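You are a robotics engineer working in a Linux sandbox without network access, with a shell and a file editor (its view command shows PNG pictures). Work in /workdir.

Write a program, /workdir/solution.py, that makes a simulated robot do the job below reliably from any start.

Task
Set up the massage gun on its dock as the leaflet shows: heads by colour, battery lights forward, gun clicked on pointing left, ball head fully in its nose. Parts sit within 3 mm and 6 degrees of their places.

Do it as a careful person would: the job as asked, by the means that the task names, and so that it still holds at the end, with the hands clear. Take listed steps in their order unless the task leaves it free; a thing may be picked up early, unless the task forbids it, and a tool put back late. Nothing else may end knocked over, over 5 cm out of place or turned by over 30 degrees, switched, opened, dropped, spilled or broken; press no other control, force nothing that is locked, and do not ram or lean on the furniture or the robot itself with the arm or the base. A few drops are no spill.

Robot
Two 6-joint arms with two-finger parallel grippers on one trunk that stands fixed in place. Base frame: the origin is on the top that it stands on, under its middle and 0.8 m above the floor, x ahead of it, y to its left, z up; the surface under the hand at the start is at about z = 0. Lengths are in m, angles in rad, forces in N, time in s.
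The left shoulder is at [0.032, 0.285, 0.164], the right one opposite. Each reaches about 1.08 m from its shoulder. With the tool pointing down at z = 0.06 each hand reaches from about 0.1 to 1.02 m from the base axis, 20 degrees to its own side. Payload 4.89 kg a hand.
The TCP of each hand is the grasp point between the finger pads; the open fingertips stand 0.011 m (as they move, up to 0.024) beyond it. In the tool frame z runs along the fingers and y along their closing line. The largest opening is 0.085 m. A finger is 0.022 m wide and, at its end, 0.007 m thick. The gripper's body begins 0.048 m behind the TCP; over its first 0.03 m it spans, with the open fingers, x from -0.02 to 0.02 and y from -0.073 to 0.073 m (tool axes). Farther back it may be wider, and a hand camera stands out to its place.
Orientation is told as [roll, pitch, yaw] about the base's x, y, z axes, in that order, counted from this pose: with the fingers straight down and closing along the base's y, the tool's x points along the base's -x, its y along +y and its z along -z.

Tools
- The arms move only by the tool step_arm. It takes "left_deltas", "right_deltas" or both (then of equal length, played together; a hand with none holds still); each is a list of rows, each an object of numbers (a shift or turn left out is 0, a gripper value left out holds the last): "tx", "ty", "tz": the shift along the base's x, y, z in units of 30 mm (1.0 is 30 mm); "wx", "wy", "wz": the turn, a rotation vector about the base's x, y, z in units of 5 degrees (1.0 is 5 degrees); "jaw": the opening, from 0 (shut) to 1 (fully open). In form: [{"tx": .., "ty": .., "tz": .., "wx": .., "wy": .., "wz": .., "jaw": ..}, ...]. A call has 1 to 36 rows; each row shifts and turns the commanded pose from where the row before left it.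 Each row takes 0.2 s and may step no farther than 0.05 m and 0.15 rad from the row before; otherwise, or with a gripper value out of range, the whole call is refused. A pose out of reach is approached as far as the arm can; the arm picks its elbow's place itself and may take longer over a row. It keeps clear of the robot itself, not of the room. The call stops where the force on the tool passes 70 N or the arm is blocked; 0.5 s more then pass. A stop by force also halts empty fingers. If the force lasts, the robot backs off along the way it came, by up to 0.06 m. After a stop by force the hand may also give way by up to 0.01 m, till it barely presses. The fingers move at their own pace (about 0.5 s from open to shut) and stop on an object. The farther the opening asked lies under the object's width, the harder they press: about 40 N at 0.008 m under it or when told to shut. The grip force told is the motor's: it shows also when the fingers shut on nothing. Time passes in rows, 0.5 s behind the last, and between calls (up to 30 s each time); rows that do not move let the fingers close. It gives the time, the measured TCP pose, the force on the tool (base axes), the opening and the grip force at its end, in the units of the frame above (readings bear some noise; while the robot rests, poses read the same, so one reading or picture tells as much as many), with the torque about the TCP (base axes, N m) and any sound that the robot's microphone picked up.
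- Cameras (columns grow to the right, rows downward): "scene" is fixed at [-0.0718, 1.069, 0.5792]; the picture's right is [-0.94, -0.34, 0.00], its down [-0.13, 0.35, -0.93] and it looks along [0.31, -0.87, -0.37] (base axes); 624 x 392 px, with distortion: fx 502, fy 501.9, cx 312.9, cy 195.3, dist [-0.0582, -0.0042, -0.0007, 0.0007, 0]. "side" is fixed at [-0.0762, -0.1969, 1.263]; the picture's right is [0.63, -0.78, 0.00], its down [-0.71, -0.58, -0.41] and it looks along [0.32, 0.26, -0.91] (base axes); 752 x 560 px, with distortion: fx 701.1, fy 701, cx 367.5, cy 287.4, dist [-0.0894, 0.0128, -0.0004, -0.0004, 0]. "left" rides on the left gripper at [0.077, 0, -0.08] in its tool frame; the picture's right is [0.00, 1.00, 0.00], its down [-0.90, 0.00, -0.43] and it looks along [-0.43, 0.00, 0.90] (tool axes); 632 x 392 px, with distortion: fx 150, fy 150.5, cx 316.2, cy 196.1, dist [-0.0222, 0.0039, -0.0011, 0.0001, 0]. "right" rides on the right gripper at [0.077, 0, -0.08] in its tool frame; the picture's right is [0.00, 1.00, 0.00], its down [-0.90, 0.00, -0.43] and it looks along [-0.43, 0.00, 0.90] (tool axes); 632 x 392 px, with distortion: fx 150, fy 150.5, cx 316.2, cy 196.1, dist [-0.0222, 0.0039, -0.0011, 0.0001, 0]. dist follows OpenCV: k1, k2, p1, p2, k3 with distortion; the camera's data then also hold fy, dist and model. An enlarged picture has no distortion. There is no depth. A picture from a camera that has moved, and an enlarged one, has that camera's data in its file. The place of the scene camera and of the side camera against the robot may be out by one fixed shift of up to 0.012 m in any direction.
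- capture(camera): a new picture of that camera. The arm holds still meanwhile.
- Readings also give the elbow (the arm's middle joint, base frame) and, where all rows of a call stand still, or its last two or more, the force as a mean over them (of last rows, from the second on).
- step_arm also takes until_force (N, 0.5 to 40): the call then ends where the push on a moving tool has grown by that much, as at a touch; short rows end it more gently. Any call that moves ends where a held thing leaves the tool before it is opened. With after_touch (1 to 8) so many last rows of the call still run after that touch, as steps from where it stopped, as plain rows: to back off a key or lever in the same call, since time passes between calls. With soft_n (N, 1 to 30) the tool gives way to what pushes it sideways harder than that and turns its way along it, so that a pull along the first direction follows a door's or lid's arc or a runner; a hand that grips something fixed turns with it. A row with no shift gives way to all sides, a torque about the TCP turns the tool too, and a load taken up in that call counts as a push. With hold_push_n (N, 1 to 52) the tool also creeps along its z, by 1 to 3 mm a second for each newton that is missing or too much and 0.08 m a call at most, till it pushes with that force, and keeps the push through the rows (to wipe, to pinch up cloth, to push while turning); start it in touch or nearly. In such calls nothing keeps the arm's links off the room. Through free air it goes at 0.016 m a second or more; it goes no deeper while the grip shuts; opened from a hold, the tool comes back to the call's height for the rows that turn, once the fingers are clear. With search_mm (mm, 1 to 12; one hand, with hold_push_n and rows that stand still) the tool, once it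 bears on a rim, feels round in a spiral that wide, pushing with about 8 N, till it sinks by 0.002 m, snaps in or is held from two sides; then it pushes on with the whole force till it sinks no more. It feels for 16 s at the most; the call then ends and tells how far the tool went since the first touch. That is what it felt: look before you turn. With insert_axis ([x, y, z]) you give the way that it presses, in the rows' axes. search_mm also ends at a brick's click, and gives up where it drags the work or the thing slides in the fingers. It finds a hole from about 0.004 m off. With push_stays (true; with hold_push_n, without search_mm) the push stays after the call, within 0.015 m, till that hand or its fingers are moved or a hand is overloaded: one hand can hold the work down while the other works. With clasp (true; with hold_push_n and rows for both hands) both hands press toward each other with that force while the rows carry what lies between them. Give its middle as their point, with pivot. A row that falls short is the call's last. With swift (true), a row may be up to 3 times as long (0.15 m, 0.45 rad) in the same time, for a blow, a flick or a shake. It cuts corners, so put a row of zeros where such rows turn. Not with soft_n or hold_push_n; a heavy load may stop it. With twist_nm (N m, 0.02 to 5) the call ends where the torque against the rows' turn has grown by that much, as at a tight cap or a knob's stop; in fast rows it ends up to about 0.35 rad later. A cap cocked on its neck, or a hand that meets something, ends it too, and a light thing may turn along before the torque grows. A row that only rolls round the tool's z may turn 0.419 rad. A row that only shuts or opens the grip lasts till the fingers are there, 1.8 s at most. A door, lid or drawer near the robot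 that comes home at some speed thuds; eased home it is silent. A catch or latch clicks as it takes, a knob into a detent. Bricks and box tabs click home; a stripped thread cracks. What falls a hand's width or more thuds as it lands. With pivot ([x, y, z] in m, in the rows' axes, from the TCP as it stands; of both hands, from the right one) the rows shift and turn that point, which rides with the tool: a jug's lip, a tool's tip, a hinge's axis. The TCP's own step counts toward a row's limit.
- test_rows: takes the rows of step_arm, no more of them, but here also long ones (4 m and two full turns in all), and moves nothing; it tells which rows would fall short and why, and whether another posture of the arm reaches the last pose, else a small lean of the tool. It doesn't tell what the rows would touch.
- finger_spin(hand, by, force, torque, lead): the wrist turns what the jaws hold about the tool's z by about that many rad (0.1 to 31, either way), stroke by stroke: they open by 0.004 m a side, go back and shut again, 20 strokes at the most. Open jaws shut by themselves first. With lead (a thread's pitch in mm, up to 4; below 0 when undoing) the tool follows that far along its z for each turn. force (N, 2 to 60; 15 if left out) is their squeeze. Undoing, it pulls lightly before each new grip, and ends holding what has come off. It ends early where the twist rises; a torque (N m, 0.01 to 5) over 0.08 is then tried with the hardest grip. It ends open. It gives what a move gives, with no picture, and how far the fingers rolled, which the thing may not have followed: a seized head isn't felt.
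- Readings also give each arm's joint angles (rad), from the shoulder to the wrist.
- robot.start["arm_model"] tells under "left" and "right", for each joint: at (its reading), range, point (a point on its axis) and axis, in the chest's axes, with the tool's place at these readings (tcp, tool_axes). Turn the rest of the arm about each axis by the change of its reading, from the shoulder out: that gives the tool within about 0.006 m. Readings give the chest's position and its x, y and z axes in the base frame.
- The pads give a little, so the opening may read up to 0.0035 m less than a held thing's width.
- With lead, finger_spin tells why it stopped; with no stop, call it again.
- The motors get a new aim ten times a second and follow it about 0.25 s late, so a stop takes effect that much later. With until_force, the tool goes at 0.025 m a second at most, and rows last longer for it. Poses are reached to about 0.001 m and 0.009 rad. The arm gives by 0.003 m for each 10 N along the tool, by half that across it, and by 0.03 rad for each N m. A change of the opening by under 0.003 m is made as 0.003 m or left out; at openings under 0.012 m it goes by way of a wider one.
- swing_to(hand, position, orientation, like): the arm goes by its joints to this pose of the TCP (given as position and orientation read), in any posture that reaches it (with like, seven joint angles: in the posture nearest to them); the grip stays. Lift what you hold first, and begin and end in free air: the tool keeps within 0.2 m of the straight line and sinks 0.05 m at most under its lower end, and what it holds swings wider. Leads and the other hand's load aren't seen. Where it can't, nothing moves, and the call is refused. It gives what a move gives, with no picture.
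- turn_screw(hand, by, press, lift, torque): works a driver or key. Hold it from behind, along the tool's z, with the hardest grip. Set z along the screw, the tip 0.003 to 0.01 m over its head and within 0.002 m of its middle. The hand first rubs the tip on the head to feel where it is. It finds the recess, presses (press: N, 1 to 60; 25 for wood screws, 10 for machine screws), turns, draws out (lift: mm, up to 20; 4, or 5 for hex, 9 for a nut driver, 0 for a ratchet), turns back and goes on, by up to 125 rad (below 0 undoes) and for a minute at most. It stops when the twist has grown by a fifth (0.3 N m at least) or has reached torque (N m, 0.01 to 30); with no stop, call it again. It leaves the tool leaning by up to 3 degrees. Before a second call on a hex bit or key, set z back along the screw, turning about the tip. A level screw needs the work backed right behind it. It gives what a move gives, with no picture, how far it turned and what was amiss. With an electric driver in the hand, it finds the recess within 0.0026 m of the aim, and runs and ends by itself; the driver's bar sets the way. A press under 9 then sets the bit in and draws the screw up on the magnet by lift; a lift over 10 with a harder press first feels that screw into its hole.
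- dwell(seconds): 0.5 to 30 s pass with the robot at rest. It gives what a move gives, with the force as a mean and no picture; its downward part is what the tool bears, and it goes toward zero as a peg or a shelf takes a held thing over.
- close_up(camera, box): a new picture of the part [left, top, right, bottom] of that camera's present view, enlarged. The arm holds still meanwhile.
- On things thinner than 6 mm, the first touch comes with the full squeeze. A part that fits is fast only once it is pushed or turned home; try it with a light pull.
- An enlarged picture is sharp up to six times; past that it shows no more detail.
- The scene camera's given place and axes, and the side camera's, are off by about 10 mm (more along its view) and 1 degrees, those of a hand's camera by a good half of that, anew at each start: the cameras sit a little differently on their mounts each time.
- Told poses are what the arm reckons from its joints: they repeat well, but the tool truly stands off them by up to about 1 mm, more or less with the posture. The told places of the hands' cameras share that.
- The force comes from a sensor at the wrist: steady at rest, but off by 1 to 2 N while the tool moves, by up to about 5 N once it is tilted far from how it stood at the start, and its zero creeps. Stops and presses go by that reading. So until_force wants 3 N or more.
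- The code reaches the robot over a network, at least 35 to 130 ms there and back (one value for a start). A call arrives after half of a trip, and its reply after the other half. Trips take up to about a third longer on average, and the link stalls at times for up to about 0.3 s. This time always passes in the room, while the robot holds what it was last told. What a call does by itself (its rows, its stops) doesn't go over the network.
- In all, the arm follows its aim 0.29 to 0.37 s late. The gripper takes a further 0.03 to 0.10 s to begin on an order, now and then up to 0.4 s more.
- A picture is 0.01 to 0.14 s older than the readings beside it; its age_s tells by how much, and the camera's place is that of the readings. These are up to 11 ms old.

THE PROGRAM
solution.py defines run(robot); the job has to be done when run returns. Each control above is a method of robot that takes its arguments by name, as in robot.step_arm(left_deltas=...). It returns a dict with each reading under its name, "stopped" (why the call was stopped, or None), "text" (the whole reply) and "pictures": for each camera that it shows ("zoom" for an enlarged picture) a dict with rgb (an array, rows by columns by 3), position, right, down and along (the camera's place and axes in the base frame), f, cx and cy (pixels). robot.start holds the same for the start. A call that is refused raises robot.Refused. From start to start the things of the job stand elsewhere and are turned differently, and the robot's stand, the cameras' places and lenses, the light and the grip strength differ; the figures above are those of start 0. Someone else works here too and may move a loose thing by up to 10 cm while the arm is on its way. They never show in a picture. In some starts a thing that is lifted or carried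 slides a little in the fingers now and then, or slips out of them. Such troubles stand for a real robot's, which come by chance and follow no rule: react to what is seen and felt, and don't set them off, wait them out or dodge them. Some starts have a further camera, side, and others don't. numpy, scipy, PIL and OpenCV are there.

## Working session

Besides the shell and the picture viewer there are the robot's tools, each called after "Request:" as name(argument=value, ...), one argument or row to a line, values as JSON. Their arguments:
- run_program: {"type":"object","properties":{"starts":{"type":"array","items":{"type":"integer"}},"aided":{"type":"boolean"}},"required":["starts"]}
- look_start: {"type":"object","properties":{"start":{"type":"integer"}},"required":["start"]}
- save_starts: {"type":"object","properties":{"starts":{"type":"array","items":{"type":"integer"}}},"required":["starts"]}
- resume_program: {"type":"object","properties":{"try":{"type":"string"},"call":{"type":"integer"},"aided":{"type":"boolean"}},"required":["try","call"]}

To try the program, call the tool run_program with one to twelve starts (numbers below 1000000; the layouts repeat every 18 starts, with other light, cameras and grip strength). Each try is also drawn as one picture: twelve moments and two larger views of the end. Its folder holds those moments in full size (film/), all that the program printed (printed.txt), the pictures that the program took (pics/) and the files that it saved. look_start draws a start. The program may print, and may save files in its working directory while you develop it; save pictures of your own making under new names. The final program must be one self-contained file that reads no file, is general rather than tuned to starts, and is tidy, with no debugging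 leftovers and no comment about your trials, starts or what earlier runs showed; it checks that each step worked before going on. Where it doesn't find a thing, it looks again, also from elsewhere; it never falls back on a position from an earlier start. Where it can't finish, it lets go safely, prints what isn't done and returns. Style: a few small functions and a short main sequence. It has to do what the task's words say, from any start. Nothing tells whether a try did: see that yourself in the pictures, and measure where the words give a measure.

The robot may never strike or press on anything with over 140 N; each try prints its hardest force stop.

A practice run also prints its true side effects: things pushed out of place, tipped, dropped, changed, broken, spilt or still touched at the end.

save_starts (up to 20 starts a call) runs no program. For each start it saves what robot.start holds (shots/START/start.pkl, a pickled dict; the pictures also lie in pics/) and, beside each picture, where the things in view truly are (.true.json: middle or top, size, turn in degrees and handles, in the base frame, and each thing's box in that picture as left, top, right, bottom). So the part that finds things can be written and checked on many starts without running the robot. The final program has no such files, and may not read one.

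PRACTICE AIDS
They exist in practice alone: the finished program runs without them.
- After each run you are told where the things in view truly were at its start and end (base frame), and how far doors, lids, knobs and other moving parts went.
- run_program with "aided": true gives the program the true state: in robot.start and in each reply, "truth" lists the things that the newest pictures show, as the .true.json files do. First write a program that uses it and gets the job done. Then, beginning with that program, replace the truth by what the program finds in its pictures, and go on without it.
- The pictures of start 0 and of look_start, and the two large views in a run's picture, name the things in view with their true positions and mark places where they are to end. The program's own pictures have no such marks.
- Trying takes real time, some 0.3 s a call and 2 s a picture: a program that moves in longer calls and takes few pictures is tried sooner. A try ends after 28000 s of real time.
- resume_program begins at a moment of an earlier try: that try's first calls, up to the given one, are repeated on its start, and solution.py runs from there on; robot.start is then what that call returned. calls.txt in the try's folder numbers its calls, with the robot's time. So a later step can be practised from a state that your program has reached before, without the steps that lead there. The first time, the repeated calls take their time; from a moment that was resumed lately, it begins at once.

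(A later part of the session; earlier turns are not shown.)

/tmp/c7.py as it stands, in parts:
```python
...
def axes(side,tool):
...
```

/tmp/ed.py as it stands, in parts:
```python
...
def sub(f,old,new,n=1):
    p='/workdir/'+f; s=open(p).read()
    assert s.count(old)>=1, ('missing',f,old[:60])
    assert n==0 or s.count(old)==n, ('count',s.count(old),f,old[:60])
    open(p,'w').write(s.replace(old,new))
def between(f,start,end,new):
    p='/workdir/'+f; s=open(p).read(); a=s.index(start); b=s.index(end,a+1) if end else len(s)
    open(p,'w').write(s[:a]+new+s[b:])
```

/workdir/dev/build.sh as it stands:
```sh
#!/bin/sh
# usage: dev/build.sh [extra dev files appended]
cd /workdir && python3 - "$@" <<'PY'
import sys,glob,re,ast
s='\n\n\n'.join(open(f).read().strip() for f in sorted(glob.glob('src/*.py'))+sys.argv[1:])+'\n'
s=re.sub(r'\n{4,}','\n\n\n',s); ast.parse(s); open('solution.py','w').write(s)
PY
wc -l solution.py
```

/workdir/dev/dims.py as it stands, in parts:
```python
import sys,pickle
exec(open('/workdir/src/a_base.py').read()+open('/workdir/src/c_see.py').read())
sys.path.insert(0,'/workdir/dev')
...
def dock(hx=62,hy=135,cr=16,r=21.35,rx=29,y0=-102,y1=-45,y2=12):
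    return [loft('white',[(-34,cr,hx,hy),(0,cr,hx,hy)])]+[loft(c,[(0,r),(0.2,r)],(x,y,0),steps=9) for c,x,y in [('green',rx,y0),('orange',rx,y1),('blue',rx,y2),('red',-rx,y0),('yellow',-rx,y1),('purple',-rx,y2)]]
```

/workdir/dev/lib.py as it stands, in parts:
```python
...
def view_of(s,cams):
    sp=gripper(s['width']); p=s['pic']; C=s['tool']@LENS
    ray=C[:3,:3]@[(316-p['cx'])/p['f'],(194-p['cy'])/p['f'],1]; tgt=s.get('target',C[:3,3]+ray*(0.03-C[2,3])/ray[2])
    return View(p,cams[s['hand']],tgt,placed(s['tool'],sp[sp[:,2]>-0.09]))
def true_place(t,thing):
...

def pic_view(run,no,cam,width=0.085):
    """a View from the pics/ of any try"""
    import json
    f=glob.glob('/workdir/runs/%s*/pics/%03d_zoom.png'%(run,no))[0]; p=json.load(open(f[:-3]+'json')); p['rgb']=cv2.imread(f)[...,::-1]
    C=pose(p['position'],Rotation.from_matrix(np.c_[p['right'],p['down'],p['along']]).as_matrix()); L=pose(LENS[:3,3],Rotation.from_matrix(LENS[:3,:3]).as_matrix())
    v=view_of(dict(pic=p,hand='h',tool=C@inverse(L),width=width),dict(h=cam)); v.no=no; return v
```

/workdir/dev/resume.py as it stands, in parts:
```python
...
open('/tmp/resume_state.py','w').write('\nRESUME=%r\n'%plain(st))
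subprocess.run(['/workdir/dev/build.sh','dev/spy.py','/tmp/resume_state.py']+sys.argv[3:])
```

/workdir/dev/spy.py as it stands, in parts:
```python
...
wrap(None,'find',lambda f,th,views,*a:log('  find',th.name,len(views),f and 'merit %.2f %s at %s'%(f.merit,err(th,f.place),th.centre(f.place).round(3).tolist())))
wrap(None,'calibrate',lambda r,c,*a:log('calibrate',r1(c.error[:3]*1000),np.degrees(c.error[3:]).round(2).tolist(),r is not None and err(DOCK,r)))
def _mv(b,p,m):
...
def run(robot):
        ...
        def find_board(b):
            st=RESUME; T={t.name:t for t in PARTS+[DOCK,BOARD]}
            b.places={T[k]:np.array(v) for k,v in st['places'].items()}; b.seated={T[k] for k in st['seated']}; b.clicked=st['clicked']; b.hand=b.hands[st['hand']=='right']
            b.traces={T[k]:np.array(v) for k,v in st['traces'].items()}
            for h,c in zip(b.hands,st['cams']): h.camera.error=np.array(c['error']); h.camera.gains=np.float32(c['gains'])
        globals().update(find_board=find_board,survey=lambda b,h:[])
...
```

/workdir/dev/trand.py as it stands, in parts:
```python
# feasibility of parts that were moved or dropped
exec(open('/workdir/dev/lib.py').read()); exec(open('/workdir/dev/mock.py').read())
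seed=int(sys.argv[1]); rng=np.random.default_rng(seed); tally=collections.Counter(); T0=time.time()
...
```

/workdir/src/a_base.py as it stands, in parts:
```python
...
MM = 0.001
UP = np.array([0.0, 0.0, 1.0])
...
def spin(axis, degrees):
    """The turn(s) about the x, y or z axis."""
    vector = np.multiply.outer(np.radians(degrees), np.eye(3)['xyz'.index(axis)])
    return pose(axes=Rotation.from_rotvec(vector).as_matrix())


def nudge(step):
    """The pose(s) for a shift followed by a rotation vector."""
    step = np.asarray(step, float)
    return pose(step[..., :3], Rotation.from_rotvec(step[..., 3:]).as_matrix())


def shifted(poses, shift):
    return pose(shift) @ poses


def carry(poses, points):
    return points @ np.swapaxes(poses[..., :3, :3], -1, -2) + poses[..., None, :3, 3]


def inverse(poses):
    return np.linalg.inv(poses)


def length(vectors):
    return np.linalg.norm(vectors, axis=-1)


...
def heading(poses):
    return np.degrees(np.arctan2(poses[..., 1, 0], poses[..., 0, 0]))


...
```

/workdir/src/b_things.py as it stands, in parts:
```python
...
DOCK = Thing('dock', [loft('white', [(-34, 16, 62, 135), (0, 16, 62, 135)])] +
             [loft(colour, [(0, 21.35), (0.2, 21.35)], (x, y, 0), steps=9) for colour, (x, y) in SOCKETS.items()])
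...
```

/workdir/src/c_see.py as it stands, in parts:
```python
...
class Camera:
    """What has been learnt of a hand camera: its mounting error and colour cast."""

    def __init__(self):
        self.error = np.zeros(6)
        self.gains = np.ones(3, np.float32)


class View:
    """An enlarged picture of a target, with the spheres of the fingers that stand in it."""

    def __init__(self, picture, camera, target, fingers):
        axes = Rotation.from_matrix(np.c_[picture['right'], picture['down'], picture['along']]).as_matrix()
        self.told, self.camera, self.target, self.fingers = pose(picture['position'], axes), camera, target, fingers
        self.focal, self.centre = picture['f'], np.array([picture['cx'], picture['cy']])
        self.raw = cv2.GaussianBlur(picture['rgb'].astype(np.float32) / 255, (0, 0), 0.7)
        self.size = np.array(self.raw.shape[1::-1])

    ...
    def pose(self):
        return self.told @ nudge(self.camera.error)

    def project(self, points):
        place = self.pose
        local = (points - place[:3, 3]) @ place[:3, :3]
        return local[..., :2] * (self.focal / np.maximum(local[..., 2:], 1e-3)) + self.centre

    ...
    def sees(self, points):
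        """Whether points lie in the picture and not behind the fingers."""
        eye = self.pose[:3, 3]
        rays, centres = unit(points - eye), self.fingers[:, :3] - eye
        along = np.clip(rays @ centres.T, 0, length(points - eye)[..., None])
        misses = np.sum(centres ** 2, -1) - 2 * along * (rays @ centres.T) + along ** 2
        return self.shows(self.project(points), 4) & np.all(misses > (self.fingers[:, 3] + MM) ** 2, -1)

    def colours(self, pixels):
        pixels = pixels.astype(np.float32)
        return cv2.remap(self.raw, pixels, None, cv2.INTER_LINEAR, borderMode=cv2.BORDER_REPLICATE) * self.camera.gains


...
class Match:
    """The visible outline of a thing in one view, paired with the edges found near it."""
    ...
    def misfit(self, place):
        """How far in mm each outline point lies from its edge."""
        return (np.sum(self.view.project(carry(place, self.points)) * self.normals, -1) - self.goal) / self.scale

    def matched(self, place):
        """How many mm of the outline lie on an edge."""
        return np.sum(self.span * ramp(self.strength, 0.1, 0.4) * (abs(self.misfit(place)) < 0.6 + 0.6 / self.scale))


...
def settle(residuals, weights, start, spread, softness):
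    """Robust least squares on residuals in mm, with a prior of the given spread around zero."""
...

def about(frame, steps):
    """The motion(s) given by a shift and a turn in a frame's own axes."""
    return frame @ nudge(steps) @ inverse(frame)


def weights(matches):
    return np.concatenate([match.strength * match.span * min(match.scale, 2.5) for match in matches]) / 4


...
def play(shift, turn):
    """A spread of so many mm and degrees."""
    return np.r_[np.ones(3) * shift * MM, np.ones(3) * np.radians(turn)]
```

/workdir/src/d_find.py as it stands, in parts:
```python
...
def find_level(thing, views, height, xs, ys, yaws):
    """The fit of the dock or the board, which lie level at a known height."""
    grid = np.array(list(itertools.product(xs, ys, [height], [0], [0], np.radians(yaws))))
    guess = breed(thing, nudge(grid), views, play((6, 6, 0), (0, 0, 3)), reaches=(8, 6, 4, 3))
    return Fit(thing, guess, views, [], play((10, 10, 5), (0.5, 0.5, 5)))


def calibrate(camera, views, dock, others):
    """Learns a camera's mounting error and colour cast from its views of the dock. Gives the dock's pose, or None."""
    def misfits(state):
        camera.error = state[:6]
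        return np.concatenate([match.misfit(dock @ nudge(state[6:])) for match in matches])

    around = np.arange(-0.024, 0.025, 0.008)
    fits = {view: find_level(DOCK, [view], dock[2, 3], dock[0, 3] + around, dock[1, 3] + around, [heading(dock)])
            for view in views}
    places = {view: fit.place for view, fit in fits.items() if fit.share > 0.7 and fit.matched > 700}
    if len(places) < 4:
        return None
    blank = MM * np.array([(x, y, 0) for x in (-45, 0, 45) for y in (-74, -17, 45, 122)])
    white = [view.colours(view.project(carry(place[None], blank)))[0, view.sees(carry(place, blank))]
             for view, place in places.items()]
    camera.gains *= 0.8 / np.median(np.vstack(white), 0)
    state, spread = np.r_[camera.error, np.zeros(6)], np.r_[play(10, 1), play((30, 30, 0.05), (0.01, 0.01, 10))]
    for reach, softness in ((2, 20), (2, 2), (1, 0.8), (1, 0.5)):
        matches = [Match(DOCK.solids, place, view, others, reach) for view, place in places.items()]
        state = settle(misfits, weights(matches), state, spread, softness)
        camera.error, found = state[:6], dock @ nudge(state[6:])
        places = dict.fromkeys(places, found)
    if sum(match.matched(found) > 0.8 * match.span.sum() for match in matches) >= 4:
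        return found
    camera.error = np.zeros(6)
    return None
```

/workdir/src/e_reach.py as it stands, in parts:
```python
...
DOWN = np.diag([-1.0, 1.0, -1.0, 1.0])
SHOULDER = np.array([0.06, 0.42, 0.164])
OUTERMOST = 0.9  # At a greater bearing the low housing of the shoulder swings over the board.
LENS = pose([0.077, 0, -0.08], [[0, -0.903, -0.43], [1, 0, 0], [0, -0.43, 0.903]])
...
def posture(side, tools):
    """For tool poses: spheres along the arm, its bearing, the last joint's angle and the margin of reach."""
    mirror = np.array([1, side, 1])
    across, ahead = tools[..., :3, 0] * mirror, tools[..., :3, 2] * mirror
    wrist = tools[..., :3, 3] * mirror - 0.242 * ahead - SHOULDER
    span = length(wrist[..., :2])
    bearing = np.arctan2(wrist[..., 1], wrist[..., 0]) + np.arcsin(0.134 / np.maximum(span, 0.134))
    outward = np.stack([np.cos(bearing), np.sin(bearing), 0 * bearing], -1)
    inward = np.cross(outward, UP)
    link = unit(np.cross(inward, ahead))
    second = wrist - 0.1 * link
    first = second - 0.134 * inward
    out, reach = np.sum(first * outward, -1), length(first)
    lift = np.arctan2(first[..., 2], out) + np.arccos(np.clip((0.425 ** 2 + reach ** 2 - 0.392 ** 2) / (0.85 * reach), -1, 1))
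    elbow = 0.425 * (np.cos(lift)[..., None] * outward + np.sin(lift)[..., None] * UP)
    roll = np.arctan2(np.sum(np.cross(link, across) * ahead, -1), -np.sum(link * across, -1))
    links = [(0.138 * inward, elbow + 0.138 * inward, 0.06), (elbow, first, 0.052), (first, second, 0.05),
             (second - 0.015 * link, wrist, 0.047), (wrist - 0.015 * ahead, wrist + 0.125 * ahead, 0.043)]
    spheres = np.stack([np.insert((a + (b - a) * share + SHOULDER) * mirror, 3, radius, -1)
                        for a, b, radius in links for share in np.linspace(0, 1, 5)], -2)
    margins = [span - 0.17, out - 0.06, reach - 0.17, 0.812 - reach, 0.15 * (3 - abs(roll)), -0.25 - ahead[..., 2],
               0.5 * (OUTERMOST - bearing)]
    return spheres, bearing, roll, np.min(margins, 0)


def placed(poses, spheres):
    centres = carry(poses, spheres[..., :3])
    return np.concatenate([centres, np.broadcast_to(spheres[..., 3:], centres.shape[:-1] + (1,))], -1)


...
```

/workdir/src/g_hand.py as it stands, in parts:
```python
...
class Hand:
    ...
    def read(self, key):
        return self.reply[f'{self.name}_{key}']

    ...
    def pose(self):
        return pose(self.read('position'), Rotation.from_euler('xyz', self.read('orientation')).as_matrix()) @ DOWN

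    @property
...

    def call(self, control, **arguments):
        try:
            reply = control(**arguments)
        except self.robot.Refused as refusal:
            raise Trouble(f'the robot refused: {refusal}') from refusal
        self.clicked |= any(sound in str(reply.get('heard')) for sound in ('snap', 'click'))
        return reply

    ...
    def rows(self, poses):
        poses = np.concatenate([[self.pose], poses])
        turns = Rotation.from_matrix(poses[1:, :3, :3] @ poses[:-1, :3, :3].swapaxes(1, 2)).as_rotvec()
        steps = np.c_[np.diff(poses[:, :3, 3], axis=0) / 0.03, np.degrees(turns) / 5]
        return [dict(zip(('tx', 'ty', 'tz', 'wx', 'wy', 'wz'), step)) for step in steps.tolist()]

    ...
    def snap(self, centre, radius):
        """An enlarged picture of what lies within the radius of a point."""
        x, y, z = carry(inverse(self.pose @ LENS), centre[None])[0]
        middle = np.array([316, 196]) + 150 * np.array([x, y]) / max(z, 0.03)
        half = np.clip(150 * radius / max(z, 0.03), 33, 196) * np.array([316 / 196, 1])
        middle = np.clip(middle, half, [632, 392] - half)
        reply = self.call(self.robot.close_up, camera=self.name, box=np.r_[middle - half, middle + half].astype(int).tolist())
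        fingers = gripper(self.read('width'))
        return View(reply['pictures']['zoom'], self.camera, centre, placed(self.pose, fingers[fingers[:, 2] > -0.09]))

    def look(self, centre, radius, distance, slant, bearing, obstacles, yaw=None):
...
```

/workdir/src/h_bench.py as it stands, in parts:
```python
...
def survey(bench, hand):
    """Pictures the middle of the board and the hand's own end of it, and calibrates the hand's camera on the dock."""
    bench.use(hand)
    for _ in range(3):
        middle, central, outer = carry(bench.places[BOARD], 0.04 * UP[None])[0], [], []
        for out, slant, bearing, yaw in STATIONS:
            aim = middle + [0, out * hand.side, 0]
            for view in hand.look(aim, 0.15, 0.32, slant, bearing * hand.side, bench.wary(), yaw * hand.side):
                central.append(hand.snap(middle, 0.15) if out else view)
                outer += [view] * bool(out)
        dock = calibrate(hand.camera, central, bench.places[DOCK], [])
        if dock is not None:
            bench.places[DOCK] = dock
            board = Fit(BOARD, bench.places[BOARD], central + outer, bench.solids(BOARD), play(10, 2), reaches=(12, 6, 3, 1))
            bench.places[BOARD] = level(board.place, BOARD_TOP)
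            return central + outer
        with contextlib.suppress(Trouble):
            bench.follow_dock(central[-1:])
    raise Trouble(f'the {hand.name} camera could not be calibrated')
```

```bash
cd /workdir && python3 - <<'EOF'
exec(open('dev/ed.py').read())
sub('src/c_see.py','''    """What has been learnt of a hand camera: its mounting error and colour cast."""

    def __init__(self):
        self.error = np.zeros(6)
''','''    """What has been learnt of a hand camera: its mounting error, the bend of the wrist that bears it, its colour cast."""

    def __init__(self):
        self.error, self.bend = np.zeros((2, 6))
''')
sub('src/c_see.py','''    def __init__(self, picture, camera, target, fingers):
''','''    def __init__(self, picture, camera, wrist, target, fingers):
''')
sub('src/c_see.py','''        self.told, self.camera, self.target, self.fingers = pose(picture['position'], axes), camera, target, fingers
''','''        self.told, self.camera, self.wrist = pose(picture['position'], axes), camera, wrist
        self.target, self.fingers = target, fingers
''')
sub('src/c_see.py',"return self.told @ nudge(self.camera.error)","return about(self.wrist, self.camera.bend) @ self.told @ nudge(self.camera.error)")
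sub('src/c_see.py','''def about(frame, steps):
    """The motion(s) given by a shift and a turn in a frame's own axes."""
    return frame @ nudge(steps) @ inverse(frame)


''','')
sub('src/a_base.py','''def length(vectors):''','''def about(frame, steps):
    """The motion(s) given by a shift and a turn in a frame's own axes."""
    return frame @ nudge(steps) @ inverse(frame)


def length(vectors):''')
between('src/d_find.py','def calibrate(',None,'''def calibrate(camera, views, dock):
    """Learns a camera's errors and colour cast from its views of the dock. Gives the dock's pose, or None."""
    def adopt(state):
        camera.error, camera.bend = state[:6], state[6:12]
        return dock @ nudge(state[12:])

    def misfits(state):
        place = adopt(state)
        return np.concatenate([match.misfit(place) for match in matches])

    around = np.arange(-0.024, 0.025, 0.008)
    fits = {view: find_level(DOCK, [view], dock[2, 3], dock[0, 3] + around, dock[1, 3] + around, [heading(dock)])
            for view in views}
    places = {view: fit.place for view, fit in fits.items() if fit.share > 0.7 and fit.matched > 700}
    if len(places) < 4:
        return None
    blank = MM * np.array([(x, y, 0) for x in (-45, 0, 45) for y in (-74, -17, 45, 122)])
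    white = [view.colours(view.project(carry(place[None], blank)))[0, view.sees(carry(place, blank))]
             for view, place in places.items()]
    camera.gains *= 0.8 / np.median(np.vstack(white), 0)
    state, spread = np.zeros(18), np.r_[play(10, 1), play(0.01, (0.2, 0.2, 0.001)), play((30, 30, 0.05), (0.01, 0.01, 10))]
    for reach, softness in ((2, 20), (2, 2), (1, 0.8), (1, 0.5)):
        matches = [Match(DOCK.solids, place, view, [], reach) for view, place in places.items()]
        state = settle(misfits, weights(matches), state, spread, softness)
        found = adopt(state)
        places = dict.fromkeys(places, found)
    if sum(match.matched(found) > 0.65 * match.span.sum() for match in matches) >= 4:
        return found
    adopt(np.zeros(18))
    return None
''')
sub('src/h_bench.py',"calibrate(hand.camera, central, bench.places[DOCK], [])","calibrate(hand.camera, central, bench.places[DOCK])")
sub('src/e_reach.py','''def placed(poses, spheres):''','''def wrist_frame(side, tools):
    """For tool poses, the frame in the wrist that the last joint does not turn."""
    return tools @ pose(-FOREHAND * UP) @ spin('z', side * np.degrees(posture(side, tools)[2]))


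def placed(poses, spheres):''')
sub('src/e_reach.py',"- 0.242 * ahead","- FOREHAND * ahead")
sub('src/e_reach.py',"OUTERMOST =","FOREHAND = 0.242  # From the middle of the wrist to the TCP.\nOUTERMOST =")
sub('src/g_hand.py','''        return pose(self.read('position'), Rotation.from_euler('xyz', self.read('orientation')).as_matrix()) @ DOWN
''','''        return self.bent(pose(self.read('position'), Rotation.from_euler('xyz', self.read('orientation')).as_matrix()) @ DOWN)
''')
sub('src/g_hand.py','''    def call(self, control''','''    def bent(self, tools, way=1):
        """Where the tool truly is when the arm reckons it at these poses; with a way of -1, the reverse."""
        return about(wrist_frame(self.side, tools), way * self.camera.bend) @ tools

    def call(self, control''')
sub('src/g_hand.py',"poses = np.concatenate([[self.pose], poses])","poses = self.bent(np.concatenate([[self.pose], poses]), -1)")
sub('src/g_hand.py','''        return View(reply['pictures']['zoom'], self.camera, centre, placed(self.pose, fingers[fingers[:, 2] > -0.09]))
''','''        return View(reply['pictures']['zoom'], self.camera, wrist_frame(self.side, self.pose), centre,
                    placed(self.pose, fingers[fingers[:, 2] > -0.09]))
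''')
sub('dev/lib.py',"return View(p,cams[s['hand']],tgt,","return View(p,cams[s['hand']],wrist_frame(-1 if s['hand']=='right' else 1,s['tool']),tgt,")
sub('dev/lib.py',"def pic_view(run,no,cam,width=0.085):","def pic_view(run,no,cam,width=0.085,hand='left'):")
sub('dev/lib.py',"hand='h',tool=C@inverse(L),width=width),dict(h=cam))","hand=hand,tool=C@inverse(L),width=width),{hand:cam})")
sub('dev/spy.py',"np.degrees(c.error[3:]).round(2).tolist(),","np.degrees(c.error[3:]).round(2).tolist(),'bend',np.degrees(c.bend[3:5]).round(2).tolist(),")
sub('dev/spy.py',"h.camera.error=np.array(c['error']);","h.camera.error=np.array(c['error']); h.camera.bend=np.array(c.get('bend',[0.]*6));")
EOF
cat > /tmp/c8.py <<'EOF'
exec(open('/workdir/dev/lib.py').read())
for side in (1,-1):
    T=shifted(spin('y',10)@spin('x',15)@DOWN,[0.35,0.1*side,0.3])@spin('z',[0,40,100,-70]); print(side,wrist_frame(side,T)[:,:3,0].round(2).tolist())
for run,Y0 in (('023_start306',.05),('023_start307',.05),('023_start309',-.1),('023_start312',-.15),('023_start315',-.05)):
    nos=sorted(int(f.split('/')[-1][:3]) for f in glob.glob('/workdir/runs/%s/pics/*zoom.png'%run))
    for hand,first in (('left',1),('right',12))[:1 if '306' in run else 2]:
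        cam=Camera(); V=[pic_view(run,nos[first+k],cam,hand=hand) for k in (0,1,2,4,6,8,10)]; t=time.time()
        d=calibrate(cam,V,pose([0.27,Y0-0.003,0.043]))
        print(run,hand,(cam.error[:3]*1000).round(1),np.degrees(cam.error[3:]).round(2),np.degrees(cam.bend[3:5]).round(2),d is not None and ((d[:3,3]-[.265,Y0,.043])*1000).round(1),d is not None and [round(float((m:=Match(DOCK.solids,d,v,[],1)).matched(d)/m.span.sum()),2) for v in V],'%.1fs'%(time.time()-t))
EOF
python3 /tmp/c8.py
```

```text
1 [[-0.8, 0.53, 0.29], [-0.8, 0.53, 0.29], [-0.8, 0.53, 0.29], [-0.8, 0.53, 0.29]]
-1 [[-0.94, -0.33, 0.08], [-0.94, -0.33, 0.08], [-0.94, -0.33, 0.08], [-0.94, -0.33, 0.08]]
023_start306 left [ 0.  -2.2  2.9] [1.32 0.23 0.25] [0.33 0.1 ] [-1.4 -0.7 -0. ] [0.99, 0.92, 1.0, 1.0, 0.96, 0.99, 1.0] 0.8s
023_start307 left [-4.5  5.  -6.8] [-0.24  0.32 -0.18] [ 0.01 -0.06] [ 0.4 -0.4 -0. ] [1.0, 0.91, 1.0, 1.0, 0.95, 0.99, 1.0] 0.8s
023_start307 right [ 5.2  2.7 -8.9] [ 0.43 -0.02  0.43] [0.09 0.03] [ 1.1 -0.2 -0. ] [1.0, 1.0, 1.0, 1.0, 0.98, 0.63, 1.0] 0.8s
023_start309 left [-1.5  5.1 -0.4] [ 0.26 -0.2  -0.58] [-0.01  0.02] [ 0.4  0.5 -0. ] [1.0, 0.91, 1.0, 1.0, 0.94, 0.99, 1.0] 0.8s
023_start309 right [1.  1.6 8.1] [ 0.04 -0.62 -0.04] [0.03 0.06] [ 0.1  0.5 -0. ] [1.0, 1.0, 1.0, 0.95, 0.96, 0.89, 1.0] 0.8s
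023_start312 left [ 2.1  3.6 12. ] [-0.57  0.1   0.01] [-0.02 -0.06] [-0.8 -0.5 -0. ] [1.0, 0.91, 1.0, 1.0, 0.99, 0.99, 1.0] 0.8s
023_start312 right [ 2.5 10.6 -3.8] [-0.22 -0.71  0.13] [0.01 0.03] [-1.2  0.8 -0. ] [1.0, 0.99, 1.0, 0.97, 0.94, 0.87, 1.0] 0.8s
023_start315 left [ -0.2   0.4 -10.1] [ 0.34 -0.25 -0.15] [0.05 0.02] [-0.3 -1.3  0. ] [1.0, 0.89, 1.0, 1.0, 0.94, 0.99, 1.0] 0.8s
023_start315 right [ 0.7 -0.4  2.4] [ 0.02  0.44 -0.22] [0.13 0.04] [-0.2 -0.9 -0. ] [1.0, 0.98, 1.0, 0.98, 0.95, 0.52, 1.0] 0.8s
```

```bash
cd /workdir && dev/build.sh dev/spy.py
```

```text
1390 solution.py
```

Request:
run_program(
  starts=[306,315,326,335,341],
  aided=true,
)

```text
start 306: the program ran to its end; ended at 588 s after 258 calls; force stops 0; side effects: none; picture: runs/024_start306/film.png
truly, at the start (base frame, m): flat massage head middle [0.395, 0.022, 0.037], turned -90.0 degrees; bullet massage head middle [0.395, 0.188, 0.047], turned -90.0 degrees; fork massage head middle [0.395, -0.088, 0.047], turned -90.0 degrees; wedge massage head middle [0.395, 0.132, 0.046], turned -90.0 degrees; cushion massage head middle [0.395, -0.033, 0.041], turned -90.0 degrees; spiked massage head middle [0.395, 0.077, 0.041], turned -90.0 degrees; battery pack middle [0.34, 0.255, 0.059], turned 38.0 degrees; ball massage head middle [0.25, 0.281, 0.029], turned -90.0 degrees; massage gun middle [0.278, -0.182, 0.053], turned 0.0 degrees; mat spray trigger middle [0.41, -0.319, 0.18], turned to -0.0 degrees (shut 0.0, open 20.0); foam roller middle [0.58, -0.36, 0.165], turned 0.0 degrees; mat spray middle [0.44, -0.315, 0.112], turned 8.0 degrees; massage gun leaflet middle [0.568, 0.05, 0.133], turned -90.0 degrees; sponge middle [0.325, -0.325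, 0.016]; massage gun work board middle [0.32, 0.05, 0.016], turned -90.0 degrees; yoga block middle [0.572, 0.488, 0.038], turned 84.0 degrees
truly, at the end (base frame, m): flat massage head middle [0.294, 0.061, 0.049], turned -96.0 degrees; bullet massage head middle [0.294, 0.005, 0.059], turned -124.0 degrees; fork massage head middle [0.294, -0.052, 0.059], turned -90.0 degrees; wedge massage head middle [0.237, 0.062, 0.058], turned -90.0 degrees; cushion massage head middle [0.236, 0.005, 0.053], turned -75.0 degrees; spiked massage head middle [0.236, -0.052, 0.053], turned -89.0 degrees; battery pack middle [0.265, 0.138, 0.065], turned -91.0 degrees; ball massage head middle [0.265, 0.229, 0.159], turned 124.0 degrees; massage gun middle [0.265, 0.15, 0.141], turned -90.0 degrees; foam roller middle [0.58, -0.36, 0.165], turned 0.0 degrees; massage ball middle [0.532, -0.572, 0.038], turned 0.0 degrees; mat spray trigger middle [0.41, -0.319, 0.18], turned to -0.0 degrees (shut 0.0, open 20.0); massage ball middle [0.532, -0.508, 0.038], turned 0.0 degrees; massage ball middle [0.587, -0.54, 0.038], turned 0.0 degrees; ball bowl middle [0.55, -0.54, 0.028], turned 0.0 degrees; yoga block middle [0.572, 0.488, 0.038], turned 84.0 degrees
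truly, parts that move: mat spray trigger turns from 0 (shut) to 20 (open) degrees: -0 at the start, -0 to -0 on the way, -0 at the end; add key slides from 0 (shut) to 2 (open) mm: -0 at the start, -0 to -0 on the way, -0 at the end; start key slides from 0 (shut) to 2 (open) mm: -0 at the start, -0 to -0 on the way, -0 at the end; middle bench drawer slides from 0 (shut) to 360 (open) mm: 0 at the start, 0 to 0 on the way, 0 at the end; clear key slides from 0 (shut) to 2 (open) mm: -0 at the start, -0 to -0 on the way, -0 at the end
The massage gun is set up.

start 315: the program ran to its end; ended at 607 s after 283 calls; force stops 0; side effects: none; picture: runs/024_start315/film.png
truly, at the start (base frame, m): flat massage head middle [0.395, -0.078, 0.037], turned -90.0 degrees; bullet massage head middle [0.352, 0.121, 0.043], turned -159.0 degrees; fork massage head middle [0.366, -0.19, 0.046], turned -90.0 degrees; wedge massage head middle [0.362, 0.065, 0.042], turned -5.0 degrees; cushion massage head middle [0.424, -0.145, 0.041], turned 8.0 degrees; spiked massage head middle [0.395, -0.023, 0.041], turned -90.0 degrees; battery pack middle [0.343, 0.275, 0.053], turned -100.0 degrees; ball massage head middle [0.25, 0.181, 0.029], turned -90.0 degrees; massage gun middle [0.352, -0.307, 0.032], turned -128.0 degrees; foam roller middle [0.58, -0.46, 0.165], turned 0.0 degrees; mat spray trigger middle [0.41, -0.419, 0.18], turned to -0.0 degrees (shut 0.0, open 20.0); massage gun leaflet middle [0.568, -0.05, 0.133], turned -90.0 degrees; mat spray middle [0.44, -0.415, 0.112], turned 8.0 degrees; massage ball middle [0.532, -0.608, 0.038], turned 0.0 degrees; massage ball middle [0.587, -0.64, 0.038], turned 0.0 degrees; ball bowl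 middle [0.55, -0.64, 0.028], turned 0.0 degrees
truly, at the end (base frame, m): flat massage head middle [0.294, -0.039, 0.049], turned -101.0 degrees; bullet massage head middle [0.294, -0.095, 0.059], turned -94.0 degrees; fork massage head middle [0.294, -0.152, 0.059], turned -90.0 degrees; wedge massage head middle [0.236, -0.038, 0.058], turned -90.0 degrees; cushion massage head middle [0.236, -0.095, 0.053], turned 31.0 degrees; spiked massage head middle [0.236, -0.152, 0.053], turned -90.0 degrees; battery pack middle [0.266, 0.038, 0.065], turned -90.0 degrees; ball massage head middle [0.266, 0.129, 0.16], turned 99.0 degrees; massage gun middle [0.266, 0.05, 0.141], turned -90.0 degrees; mat spray trigger middle [0.41, -0.419, 0.18], turned to -0.0 degrees (shut 0.0, open 20.0); foam roller middle [0.58, -0.46, 0.165], turned 0.0 degrees; massage ball middle [0.532, -0.608, 0.038], turned 0.0 degrees; massage ball middle [0.532, -0.672, 0.038], turned 0.0 degrees; mat spray middle [0.44, -0.415, 0.112], turned 8.0 degrees; massage ball middle [0.587, -0.64, 0.038], turned 0.0 degrees; ball bowl middle [0.55, -0.64, 0.028], turned 0.0 degrees
truly, parts that move: mat spray trigger turns from 0 (shut) to 20 (open) degrees: -0 at the start, -0 to -0 on the way, -0 at the end; add key slides from 0 (shut) to 2 (open) mm: -0 at the start, -0 to -0 on the way, -0 at the end; start key slides from 0 (shut) to 2 (open) mm: -0 at the start, -0 to -0 on the way, -0 at the end; clear key slides from 0 (shut) to 2 (open) mm: -0 at the start, -0 to -0 on the way, -0 at the end
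The massage gun is set up.

start 326: the program ran to its end; ended at 610 s after 295 calls; force stops 0; side effects: none; picture: runs/024_start326/film.png
truly, at the start (base frame, m): flat massage head middle [0.433, -0.072, 0.033], turned -92.0 degrees; bullet massage head middle [0.431, 0.113, 0.043], turned 87.0 degrees; fork massage head middle [0.395, -0.188, 0.047], turned -90.0 degrees; wedge massage head middle [0.395, 0.032, 0.046], turned -90.0 degrees; cushion massage head middle [0.395, -0.133, 0.041], turned -90.0 degrees; spiked massage head middle [0.395, -0.023, 0.041], turned -90.0 degrees; battery pack middle [0.313, 0.245, 0.059], turned -107.0 degrees; ball massage head middle [0.25, 0.181, 0.029], turned -90.0 degrees; massage gun middle [0.319, -0.31, 0.032], turned 13.0 degrees; mat spray trigger middle [0.41, -0.419, 0.18], turned to -0.0 degrees (shut 0.0, open 20.0); foam roller middle [0.58, -0.46, 0.165], turned 0.0 degrees; massage gun leaflet middle [0.568, -0.05, 0.133], turned -90.0 degrees; mat spray middle [0.44, -0.415, 0.112], turned 8.0 degrees; sponge middle [0.325, -0.425, 0.016]; add key middle [0.231, -0.405, 0.059], slid to -0.0 (shut 0.0, open 0.002); start key middle [0.231, -0.445, 0.059], slid to -0.0 (shut 0.0, open 0.002)
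truly, at the end (base frame, m): flat massage head middle [0.294, -0.038, 0.049], turned -73.0 degrees; bullet massage head middle [0.294, -0.095, 0.059], turned 115.0 degrees; fork massage head middle [0.294, -0.152, 0.059], turned -90.0 degrees; wedge massage head middle [0.236, -0.038, 0.058], turned -90.0 degrees; cushion massage head middle [0.236, -0.095, 0.053], turned -61.0 degrees; spiked massage head middle [0.236, -0.152, 0.053], turned -90.0 degrees; battery pack middle [0.266, 0.038, 0.065], turned -90.0 degrees; ball massage head middle [0.266, 0.129, 0.16], turned 112.0 degrees; massage gun middle [0.266, 0.05, 0.141], turned -91.0 degrees; mat spray trigger middle [0.41, -0.419, 0.18], turned to -0.0 degrees (shut 0.0, open 20.0); foam roller middle [0.58, -0.46, 0.165], turned 0.0 degrees; massage ball middle [0.532, -0.608, 0.038], turned 0.0 degrees; massage ball middle [0.532, -0.672, 0.038], turned 0.0 degrees; mat spray middle [0.44, -0.415, 0.112], turned 8.0 degrees; massage ball middle [0.587, -0.64, 0.038], turned 0.0 degrees; ball bowl middle [0.55, -0.64, 0.028], turned 0.0 degrees
truly, parts that move: mat spray trigger turns from 0 (shut) to 20 (open) degrees: -0 at the start, -0 to -0 on the way, -0 at the end; add key slides from 0 (shut) to 2 (open) mm: -0 at the start, -0 to -0 on the way, -0 at the end; start key slides from 0 (shut) to 2 (open) mm: -0 at the start, -0 to -0 on the way, -0 at the end; clear key slides from 0 (shut) to 2 (open) mm: -0 at the start, -0 to -0 on the way, -0 at the end
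The massage gun is set up.

start 335: the program ran to its end; ended at 562 s after 255 calls; force stops 0; side effects: none; picture: runs/024_start335/film.png
truly, at the start (base frame, m): flat massage head middle [0.395, -0.078, 0.037], turned -90.0 degrees; bullet massage head middle [0.424, 0.105, 0.047], turned -114.0 degrees; fork massage head middle [0.395, -0.188, 0.047], turned -90.0 degrees; wedge massage head middle [0.395, 0.032, 0.046], turned -90.0 degrees; cushion massage head middle [0.395, -0.133, 0.041], turned -90.0 degrees; spiked massage head middle [0.395, -0.023, 0.041], turned -90.0 degrees; battery pack middle [0.425, 0.198, 0.059], turned 114.0 degrees; ball massage head middle [0.25, 0.181, 0.029], turned -90.0 degrees; massage gun middle [0.251, -0.274, 0.032], turned 176.0 degrees; mat spray trigger middle [0.41, -0.419, 0.18], turned to -0.0 degrees (shut 0.0, open 20.0); mat spray middle [0.44, -0.415, 0.112], turned 8.0 degrees; foam roller middle [0.58, -0.46, 0.165], turned 0.0 degrees; sponge middle [0.325, -0.425, 0.016]; add key middle [0.231, -0.405, 0.059], slid to -0.0 (shut 0.0, open 0.002); massage gun leaflet middle [0.568, -0.05, 0.133], turned -90.0 degrees; start key middle [0.231, -0.445, 0.059], slid to -0.0 (shut 0.0, open 0.002)
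truly, at the end (base frame, m): flat massage head middle [0.294, -0.038, 0.049], turned -90.0 degrees; bullet massage head middle [0.294, -0.095, 0.059], turned -114.0 degrees; fork massage head middle [0.294, -0.152, 0.059], turned -90.0 degrees; wedge massage head middle [0.236, -0.038, 0.058], turned -90.0 degrees; cushion massage head middle [0.236, -0.095, 0.053], turned -65.0 degrees; spiked massage head middle [0.236, -0.152, 0.053], turned -89.0 degrees; battery pack middle [0.265, 0.038, 0.065], turned -90.0 degrees; ball massage head middle [0.266, 0.129, 0.16], turned 99.0 degrees; massage gun middle [0.265, 0.05, 0.141], turned -91.0 degrees; mat spray trigger middle [0.41, -0.419, 0.18], turned to -0.0 degrees (shut 0.0, open 20.0); foam roller middle [0.58, -0.46, 0.165], turned 0.0 degrees; massage ball middle [0.532, -0.608, 0.038], turned 0.0 degrees; massage ball middle [0.532, -0.672, 0.038], turned 0.0 degrees; mat spray middle [0.44, -0.415, 0.112], turned 8.0 degrees; massage ball middle [0.587, -0.64, 0.038], turned 0.0 degrees; ball bowl middle [0.55, -0.64, 0.028], turned 0.0 degrees
truly, parts that move: mat spray trigger turns from 0 (shut) to 20 (open) degrees: -0 at the start, -0 to -0 on the way, -0 at the end; add key slides from 0 (shut) to 2 (open) mm: -0 at the start, -0 to -0 on the way, -0 at the end; start key slides from 0 (shut) to 2 (open) mm: -0 at the start, -0 to -0 on the way, -0 at the end; clear key slides from 0 (shut) to 2 (open) mm: -0 at the start, -0 to -0 on the way, -0 at the end
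The massage gun is set up.

start 341: the program ran to its end; ended at 596 s after 268 calls; force stops 0; side effects: none; picture: runs/024_start341/film.png
truly, at the start (base frame, m): flat massage head middle [0.395, -0.078, 0.037], turned -90.0 degrees; bullet massage head middle [0.356, 0.116, 0.043], turned -104.0 degrees; fork massage head middle [0.395, -0.188, 0.047], turned -90.0 degrees; wedge massage head middle [0.359, 0.028, 0.042], turned 67.0 degrees; cushion massage head middle [0.395, -0.133, 0.041], turned -90.0 degrees; spiked massage head middle [0.395, -0.023, 0.041], turned -90.0 degrees; battery pack middle [0.4, 0.209, 0.059], turned -179.0 degrees; ball massage head middle [0.25, 0.181, 0.029], turned -90.0 degrees; massage gun middle [0.249, -0.319, 0.032], turned 118.0 degrees; mat spray trigger middle [0.41, -0.419, 0.18], turned to -0.0 degrees (shut 0.0, open 20.0); foam roller middle [0.58, -0.46, 0.165], turned 0.0 degrees; mat spray middle [0.44, -0.415, 0.112], turned 8.0 degrees; massage gun leaflet middle [0.568, -0.05, 0.133], turned -90.0 degrees; sponge middle [0.325, -0.425, 0.016]; add key middle [0.231, -0.405, 0.059], slid to -0.0 (shut 0.0, open 0.002); start key middle [0.231, -0.445, 0.059], slid to -0.0 (shut 0.0, open 0.002)
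truly, at the end (base frame, m): flat massage head middle [0.294, -0.038, 0.049], turned -105.0 degrees; bullet massage head middle [0.295, -0.095, 0.059], turned -53.0 degrees; fork massage head middle [0.294, -0.152, 0.059], turned -90.0 degrees; wedge massage head middle [0.236, -0.038, 0.058], turned 90.0 degrees; cushion massage head middle [0.236, -0.095, 0.053], turned -73.0 degrees; spiked massage head middle [0.237, -0.152, 0.053], turned -90.0 degrees; battery pack middle [0.266, 0.038, 0.065], turned -90.0 degrees; ball massage head middle [0.266, 0.129, 0.16], turned 89.0 degrees; massage gun middle [0.266, 0.05, 0.141], turned -90.0 degrees; mat spray trigger middle [0.41, -0.419, 0.18], turned to -0.0 degrees (shut 0.0, open 20.0); foam roller middle [0.58, -0.46, 0.165], turned 0.0 degrees; massage ball middle [0.532, -0.608, 0.038], turned 0.0 degrees; massage ball middle [0.532, -0.672, 0.038], turned 0.0 degrees; mat spray middle [0.44, -0.415, 0.112], turned 8.0 degrees; massage ball middle [0.587, -0.64, 0.038], turned 0.0 degrees; ball bowl middle [0.55, -0.64, 0.028], turned 0.0 degrees
truly, parts that move: mat spray trigger turns from 0 (shut) to 20 (open) degrees: -0 at the start, -0 to -0 on the way, -0 at the end; add key slides from 0 (shut) to 2 (open) mm: -0 at the start, -0 to -0 on the way, -0 at the end; start key slides from 0 (shut) to 2 (open) mm: -0 at the start, -0 to -0 on the way, -0 at the end; clear key slides from 0 (shut) to 2 (open) mm: -0 at the start, -0 to -0 on the way, -0 at the end
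The massage gun is set up.
```

```bash
cd /workdir && python3 dev/brief.py 024; grep -h calibrate runs/024*/log.txt; grep -h -E "gauge|feel short" runs/024_start306/log.txt | cut -c1-170 | head -32; cat runs/023_start315/calls.txt | wc -l
```

```text
## 024_start306 [258 833s] END
## 024_start315 [283 859s] END
   [190] == MOVE gun right cost 13.2 w 48 lean 4/0 from [0.352, -0.308, 0.032] to [0.389, -0.291, 0.033] cam [-1.0, 0.0, 0.0] 
   [207] search gun <gun ri>
   [215] == MOVE gun right cost 8.2 w 35 lean 26/60 from [0.389, -0.293, 0.032] to [0.265, 0.05, 0.141] cam [0.5, -0.0, -0.9] 
## 024_start326 [295 867s] END
   [221] == MOVE gun right cost 7.9 w 35 lean 27/60 from [0.386, -0.289, 0.031] to [0.264, 0.05, 0.141] cam [0.5, -0.0, -0.9] 
   [274] feel short 16.9 off [0.4, 16.9, -0.1] F [0.0, 0.6, -0.6] <ball h>
   (1 repeats)
## 024_start335 [255 793s] END
   [201] gauge [201] shares [0.73, 0.35] vis 221 tip shift [-0.4, 0.7, 0.7] rot [-0.1, 1.3, 0.2] err [-2.0, 0.1, 1.0] tilt 1.4/1 dyaw -0.1 <gun ri>
## 024_start341 [268 849s] END
   [204] feel short 19.5 off [-0.7, 0.4, 19.4] F [0.5, 2.7, -2.5] <gun ri>
   [207] gauge [207] shares [0.79, 0.41] vis 157 tip shift [-0.8, -0.2, 0.5] rot [0.3, 3.7, -0.3] err [-2.2, 0.2, 0.2] tilt 0.8/2 dyaw -0.2 <gun ri>
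   [248] feel short 18.5 off [-0.0, 18.5, -0.3] F [-0.4, 0.9, 0.4] <ball h>
[24 60s] calibrate [-0.1, -2.2, 2.9] [1.32, 0.25, 0.24] bend [0.33, 0.1] err [-1.4, -0.7, 0.1] tilt 0.0/0 dyaw -0.2
[46 120s] calibrate [-3.3, -1.2, -11.7] [0.06, 0.21, 0.64] bend [0.04, 0.02] err [0.3, 0.7, 0.1] tilt 0.0/0 dyaw -0.0
[24 54s] calibrate [-0.6, 0.6, -9.9] [0.37, -0.21, -0.11] bend [0.05, 0.01] err [-0.3, -1.3, 0.1] tilt 0.0/0 dyaw -0.1
[46 114s] calibrate [0.3, -0.4, 2.4] [0.01, 0.52, -0.21] bend [0.13, 0.06] err [-0.4, -1.0, 0.1] tilt 0.0/0 dyaw -0.1
[24 55s] calibrate [3.6, -0.3, 0.6] [0.32, 0.03, -0.71] bend [-0.05, 0.03] err [0.2, -0.1, 0.1] tilt 0.0/0 dyaw 0.0
[46 115s] calibrate [2.7, -0.4, -1.9] [0.03, 0.21, 0.04] bend [0.14, 0.04] err [-1.0, 0.1, 0.1] tilt 0.0/0 dyaw -0.1
[24 55s] calibrate [2.5, 1.3, -15.3] [-0.02, -0.52, 0.13] bend [-0.04, 0.02] err [-0.2, 0.0, 0.1] tilt 0.0/0 dyaw 0.0
[46 116s] calibrate [4.8, 1.0, 0.2] [0.31, 0.39, -0.02] bend [0.04, -0.01] err [-0.8, -0.0, 0.1] tilt 0.0/0 dyaw 0.0
[24 57s] calibrate [1.9, -2.1, -1.1] [0.11, 0.34, 0.01] bend [-0.02, 0.03] err [-0.5, -0.5, 0.1] tilt 0.0/0 dyaw -0.1
[46 119s] calibrate [3.2, 1.9, 2.5] [0.23, 0.15, -0.02] bend [0.03, 0.04] err [-1.2, 0.1, 0.1] tilt 0.0/0 dyaw -0.1
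[52 222s]   feel short 0.9 off [0.4, -0.6, -0.6] F [-0.4, -0.1, 0.4]
[56 233s]   gauge [56] shares [0.66, 0.51] vis 211 tip shift [-0.4, 0.3, -0.4] rot [-0.0, -0.1, 0.1] err [-0.1, 1.4, -0.7] tilt 0.3/0 dyaw -0.1
[59 248s]   feel short 3.8 off [-0.1, 0.5, 3.8] F [-0.1, -0.7, 0.8]
[74 283s]   feel short 0.6 off [-0.5, -0.0, 0.4] F [-0.6, -0.5, 0.3]
[78 298s]   gauge [78] shares [0.77, 0.76] vis 170 tip shift [-0.7, 1.1, 0.4] rot [0.0, -0.4, 0.0] err [0.1, 1.7, -0.6] tilt 0.4/0
[81 312s]   feel short 3.4 off [0.0, 0.2, 3.4] F [-0.3, -0.5, 0.6]
[95 346s]   feel short 0.7 off [0.3, -0.4, -0.4] F [-1.1, -0.4, 0.3]
[99 360s]   gauge [99] shares [0.9, 0.53] vis 166 tip shift [-0.2, 0.9, 0.6] rot [0.1, -0.0, -0.0] err [1.0, 1.4, -1.2] tilt 0.2/0
[104 378s]   feel short 3.1 off [0.4, 0.1, 3.0] F [-0.5, 0.2, 1.2]
[118 408s]   feel short 0.8 off [-0.2, 0.5, -0.6] F [-0.5, -0.7, 0.3]
[122 422s]   gauge [122] shares [0.82, 0.83] vis 348 tip shift [0.4, 1.0, -0.5] rot [-0.1, 0.4, -0.2] err [0.0, 1.7, -0.4] tilt 0.5/1 dyaw -0.9
[125 436s]   feel short 3.4 off [0.2, 1.0, 3.2] F [-0.5, -0.6, 0.8]
[137 460s]   feel short 0.4 off [0.0, 0.4, 0.0] F [-0.7, -0.9, 0.2]
[141 475s]   gauge [141] shares [0.84, 0.86] vis 161 tip shift [-0.7, 0.7, -0.1] rot [0.5, -0.2, -0.0] err [0.3, 1.3, -1.1] tilt 0.4/1
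[145 493s]   feel short 3.2 off [0.5, 0.6, 3.1] F [-0.3, -1.0, 0.6]
[157 520s]   feel short 0.5 off [0.1, 0.2, 0.4] F [-0.6, -0.6, 0.0]
[161 533s]   gauge [161] shares [0.99, 0.69] vis 168 tip shift [-0.1, 1.0, -0.2] rot [0.1, -0.2, -0.3] err [1.1, 0.9, 0.3] tilt 0.3/1 dyaw -0.5
[164 545s]   feel short 3.7 off [0.5, 0.6, 3.6] F [-0.7, -0.4, 0.5]
[179 573s]   feel short 0.7 off [-0.4, 0.4, -0.4] F [-0.5, -0.5, 0.0]
[183 589s]   gauge [183] shares [0.88, 0.47] vis 415 tip shift [1.4, 1.2, -0.2] rot [0.4, 0.5, -0.1] err [0.8, 1.5, -0.8] tilt 0.8/1 dyaw 0.3
[188 612s]   feel short 3.7 off [-0.0, -0.4, 3.7] F [-0.8, -0.5, -1.2]
[200 634s]   feel short 0.3 off [-0.1, -0.3, -0.1] F [-0.3, -0.4, 0.3]
[204 647s]   gauge [204] shares [0.76, 0.75] vis 660 tip shift [1.7, 0.8, -0.2] rot [0.0, 0.4, 0.0] err [1.8, 0.9, -0.1] tilt 0.6/1 dyaw -0.3
[209 667s]   feel short 5.4 off [0.4, -0.1, 5.4] F [-0.4, -1.3, -1.3]
[219 712s]   feel short 6.5 off [0.2, 0.2, 6.5] F [0.4, 0.1, 0.9]
[235 753s]   feel short 1.0 off [0.6, -0.7, -0.3] F [0.9, 0.3, -0.3]
[239 765s]   gauge [239] shares [0.9, 0.89] vis 171 tip shift [-0.5, 0.5, -0.4] rot [-0.0, 0.3, -0.0] err [-1.3, 0.6, -0.7] tilt 90.3/91
[244 784s]   feel short 0.6 off [0.5, -0.0, 0.4] F [0.3, 0.9, -0.9]
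[245 788s]   feel short 0.7 off [-0.6, 0.1, 0.5] F [0.6, 1.7, 1.5]
346
```

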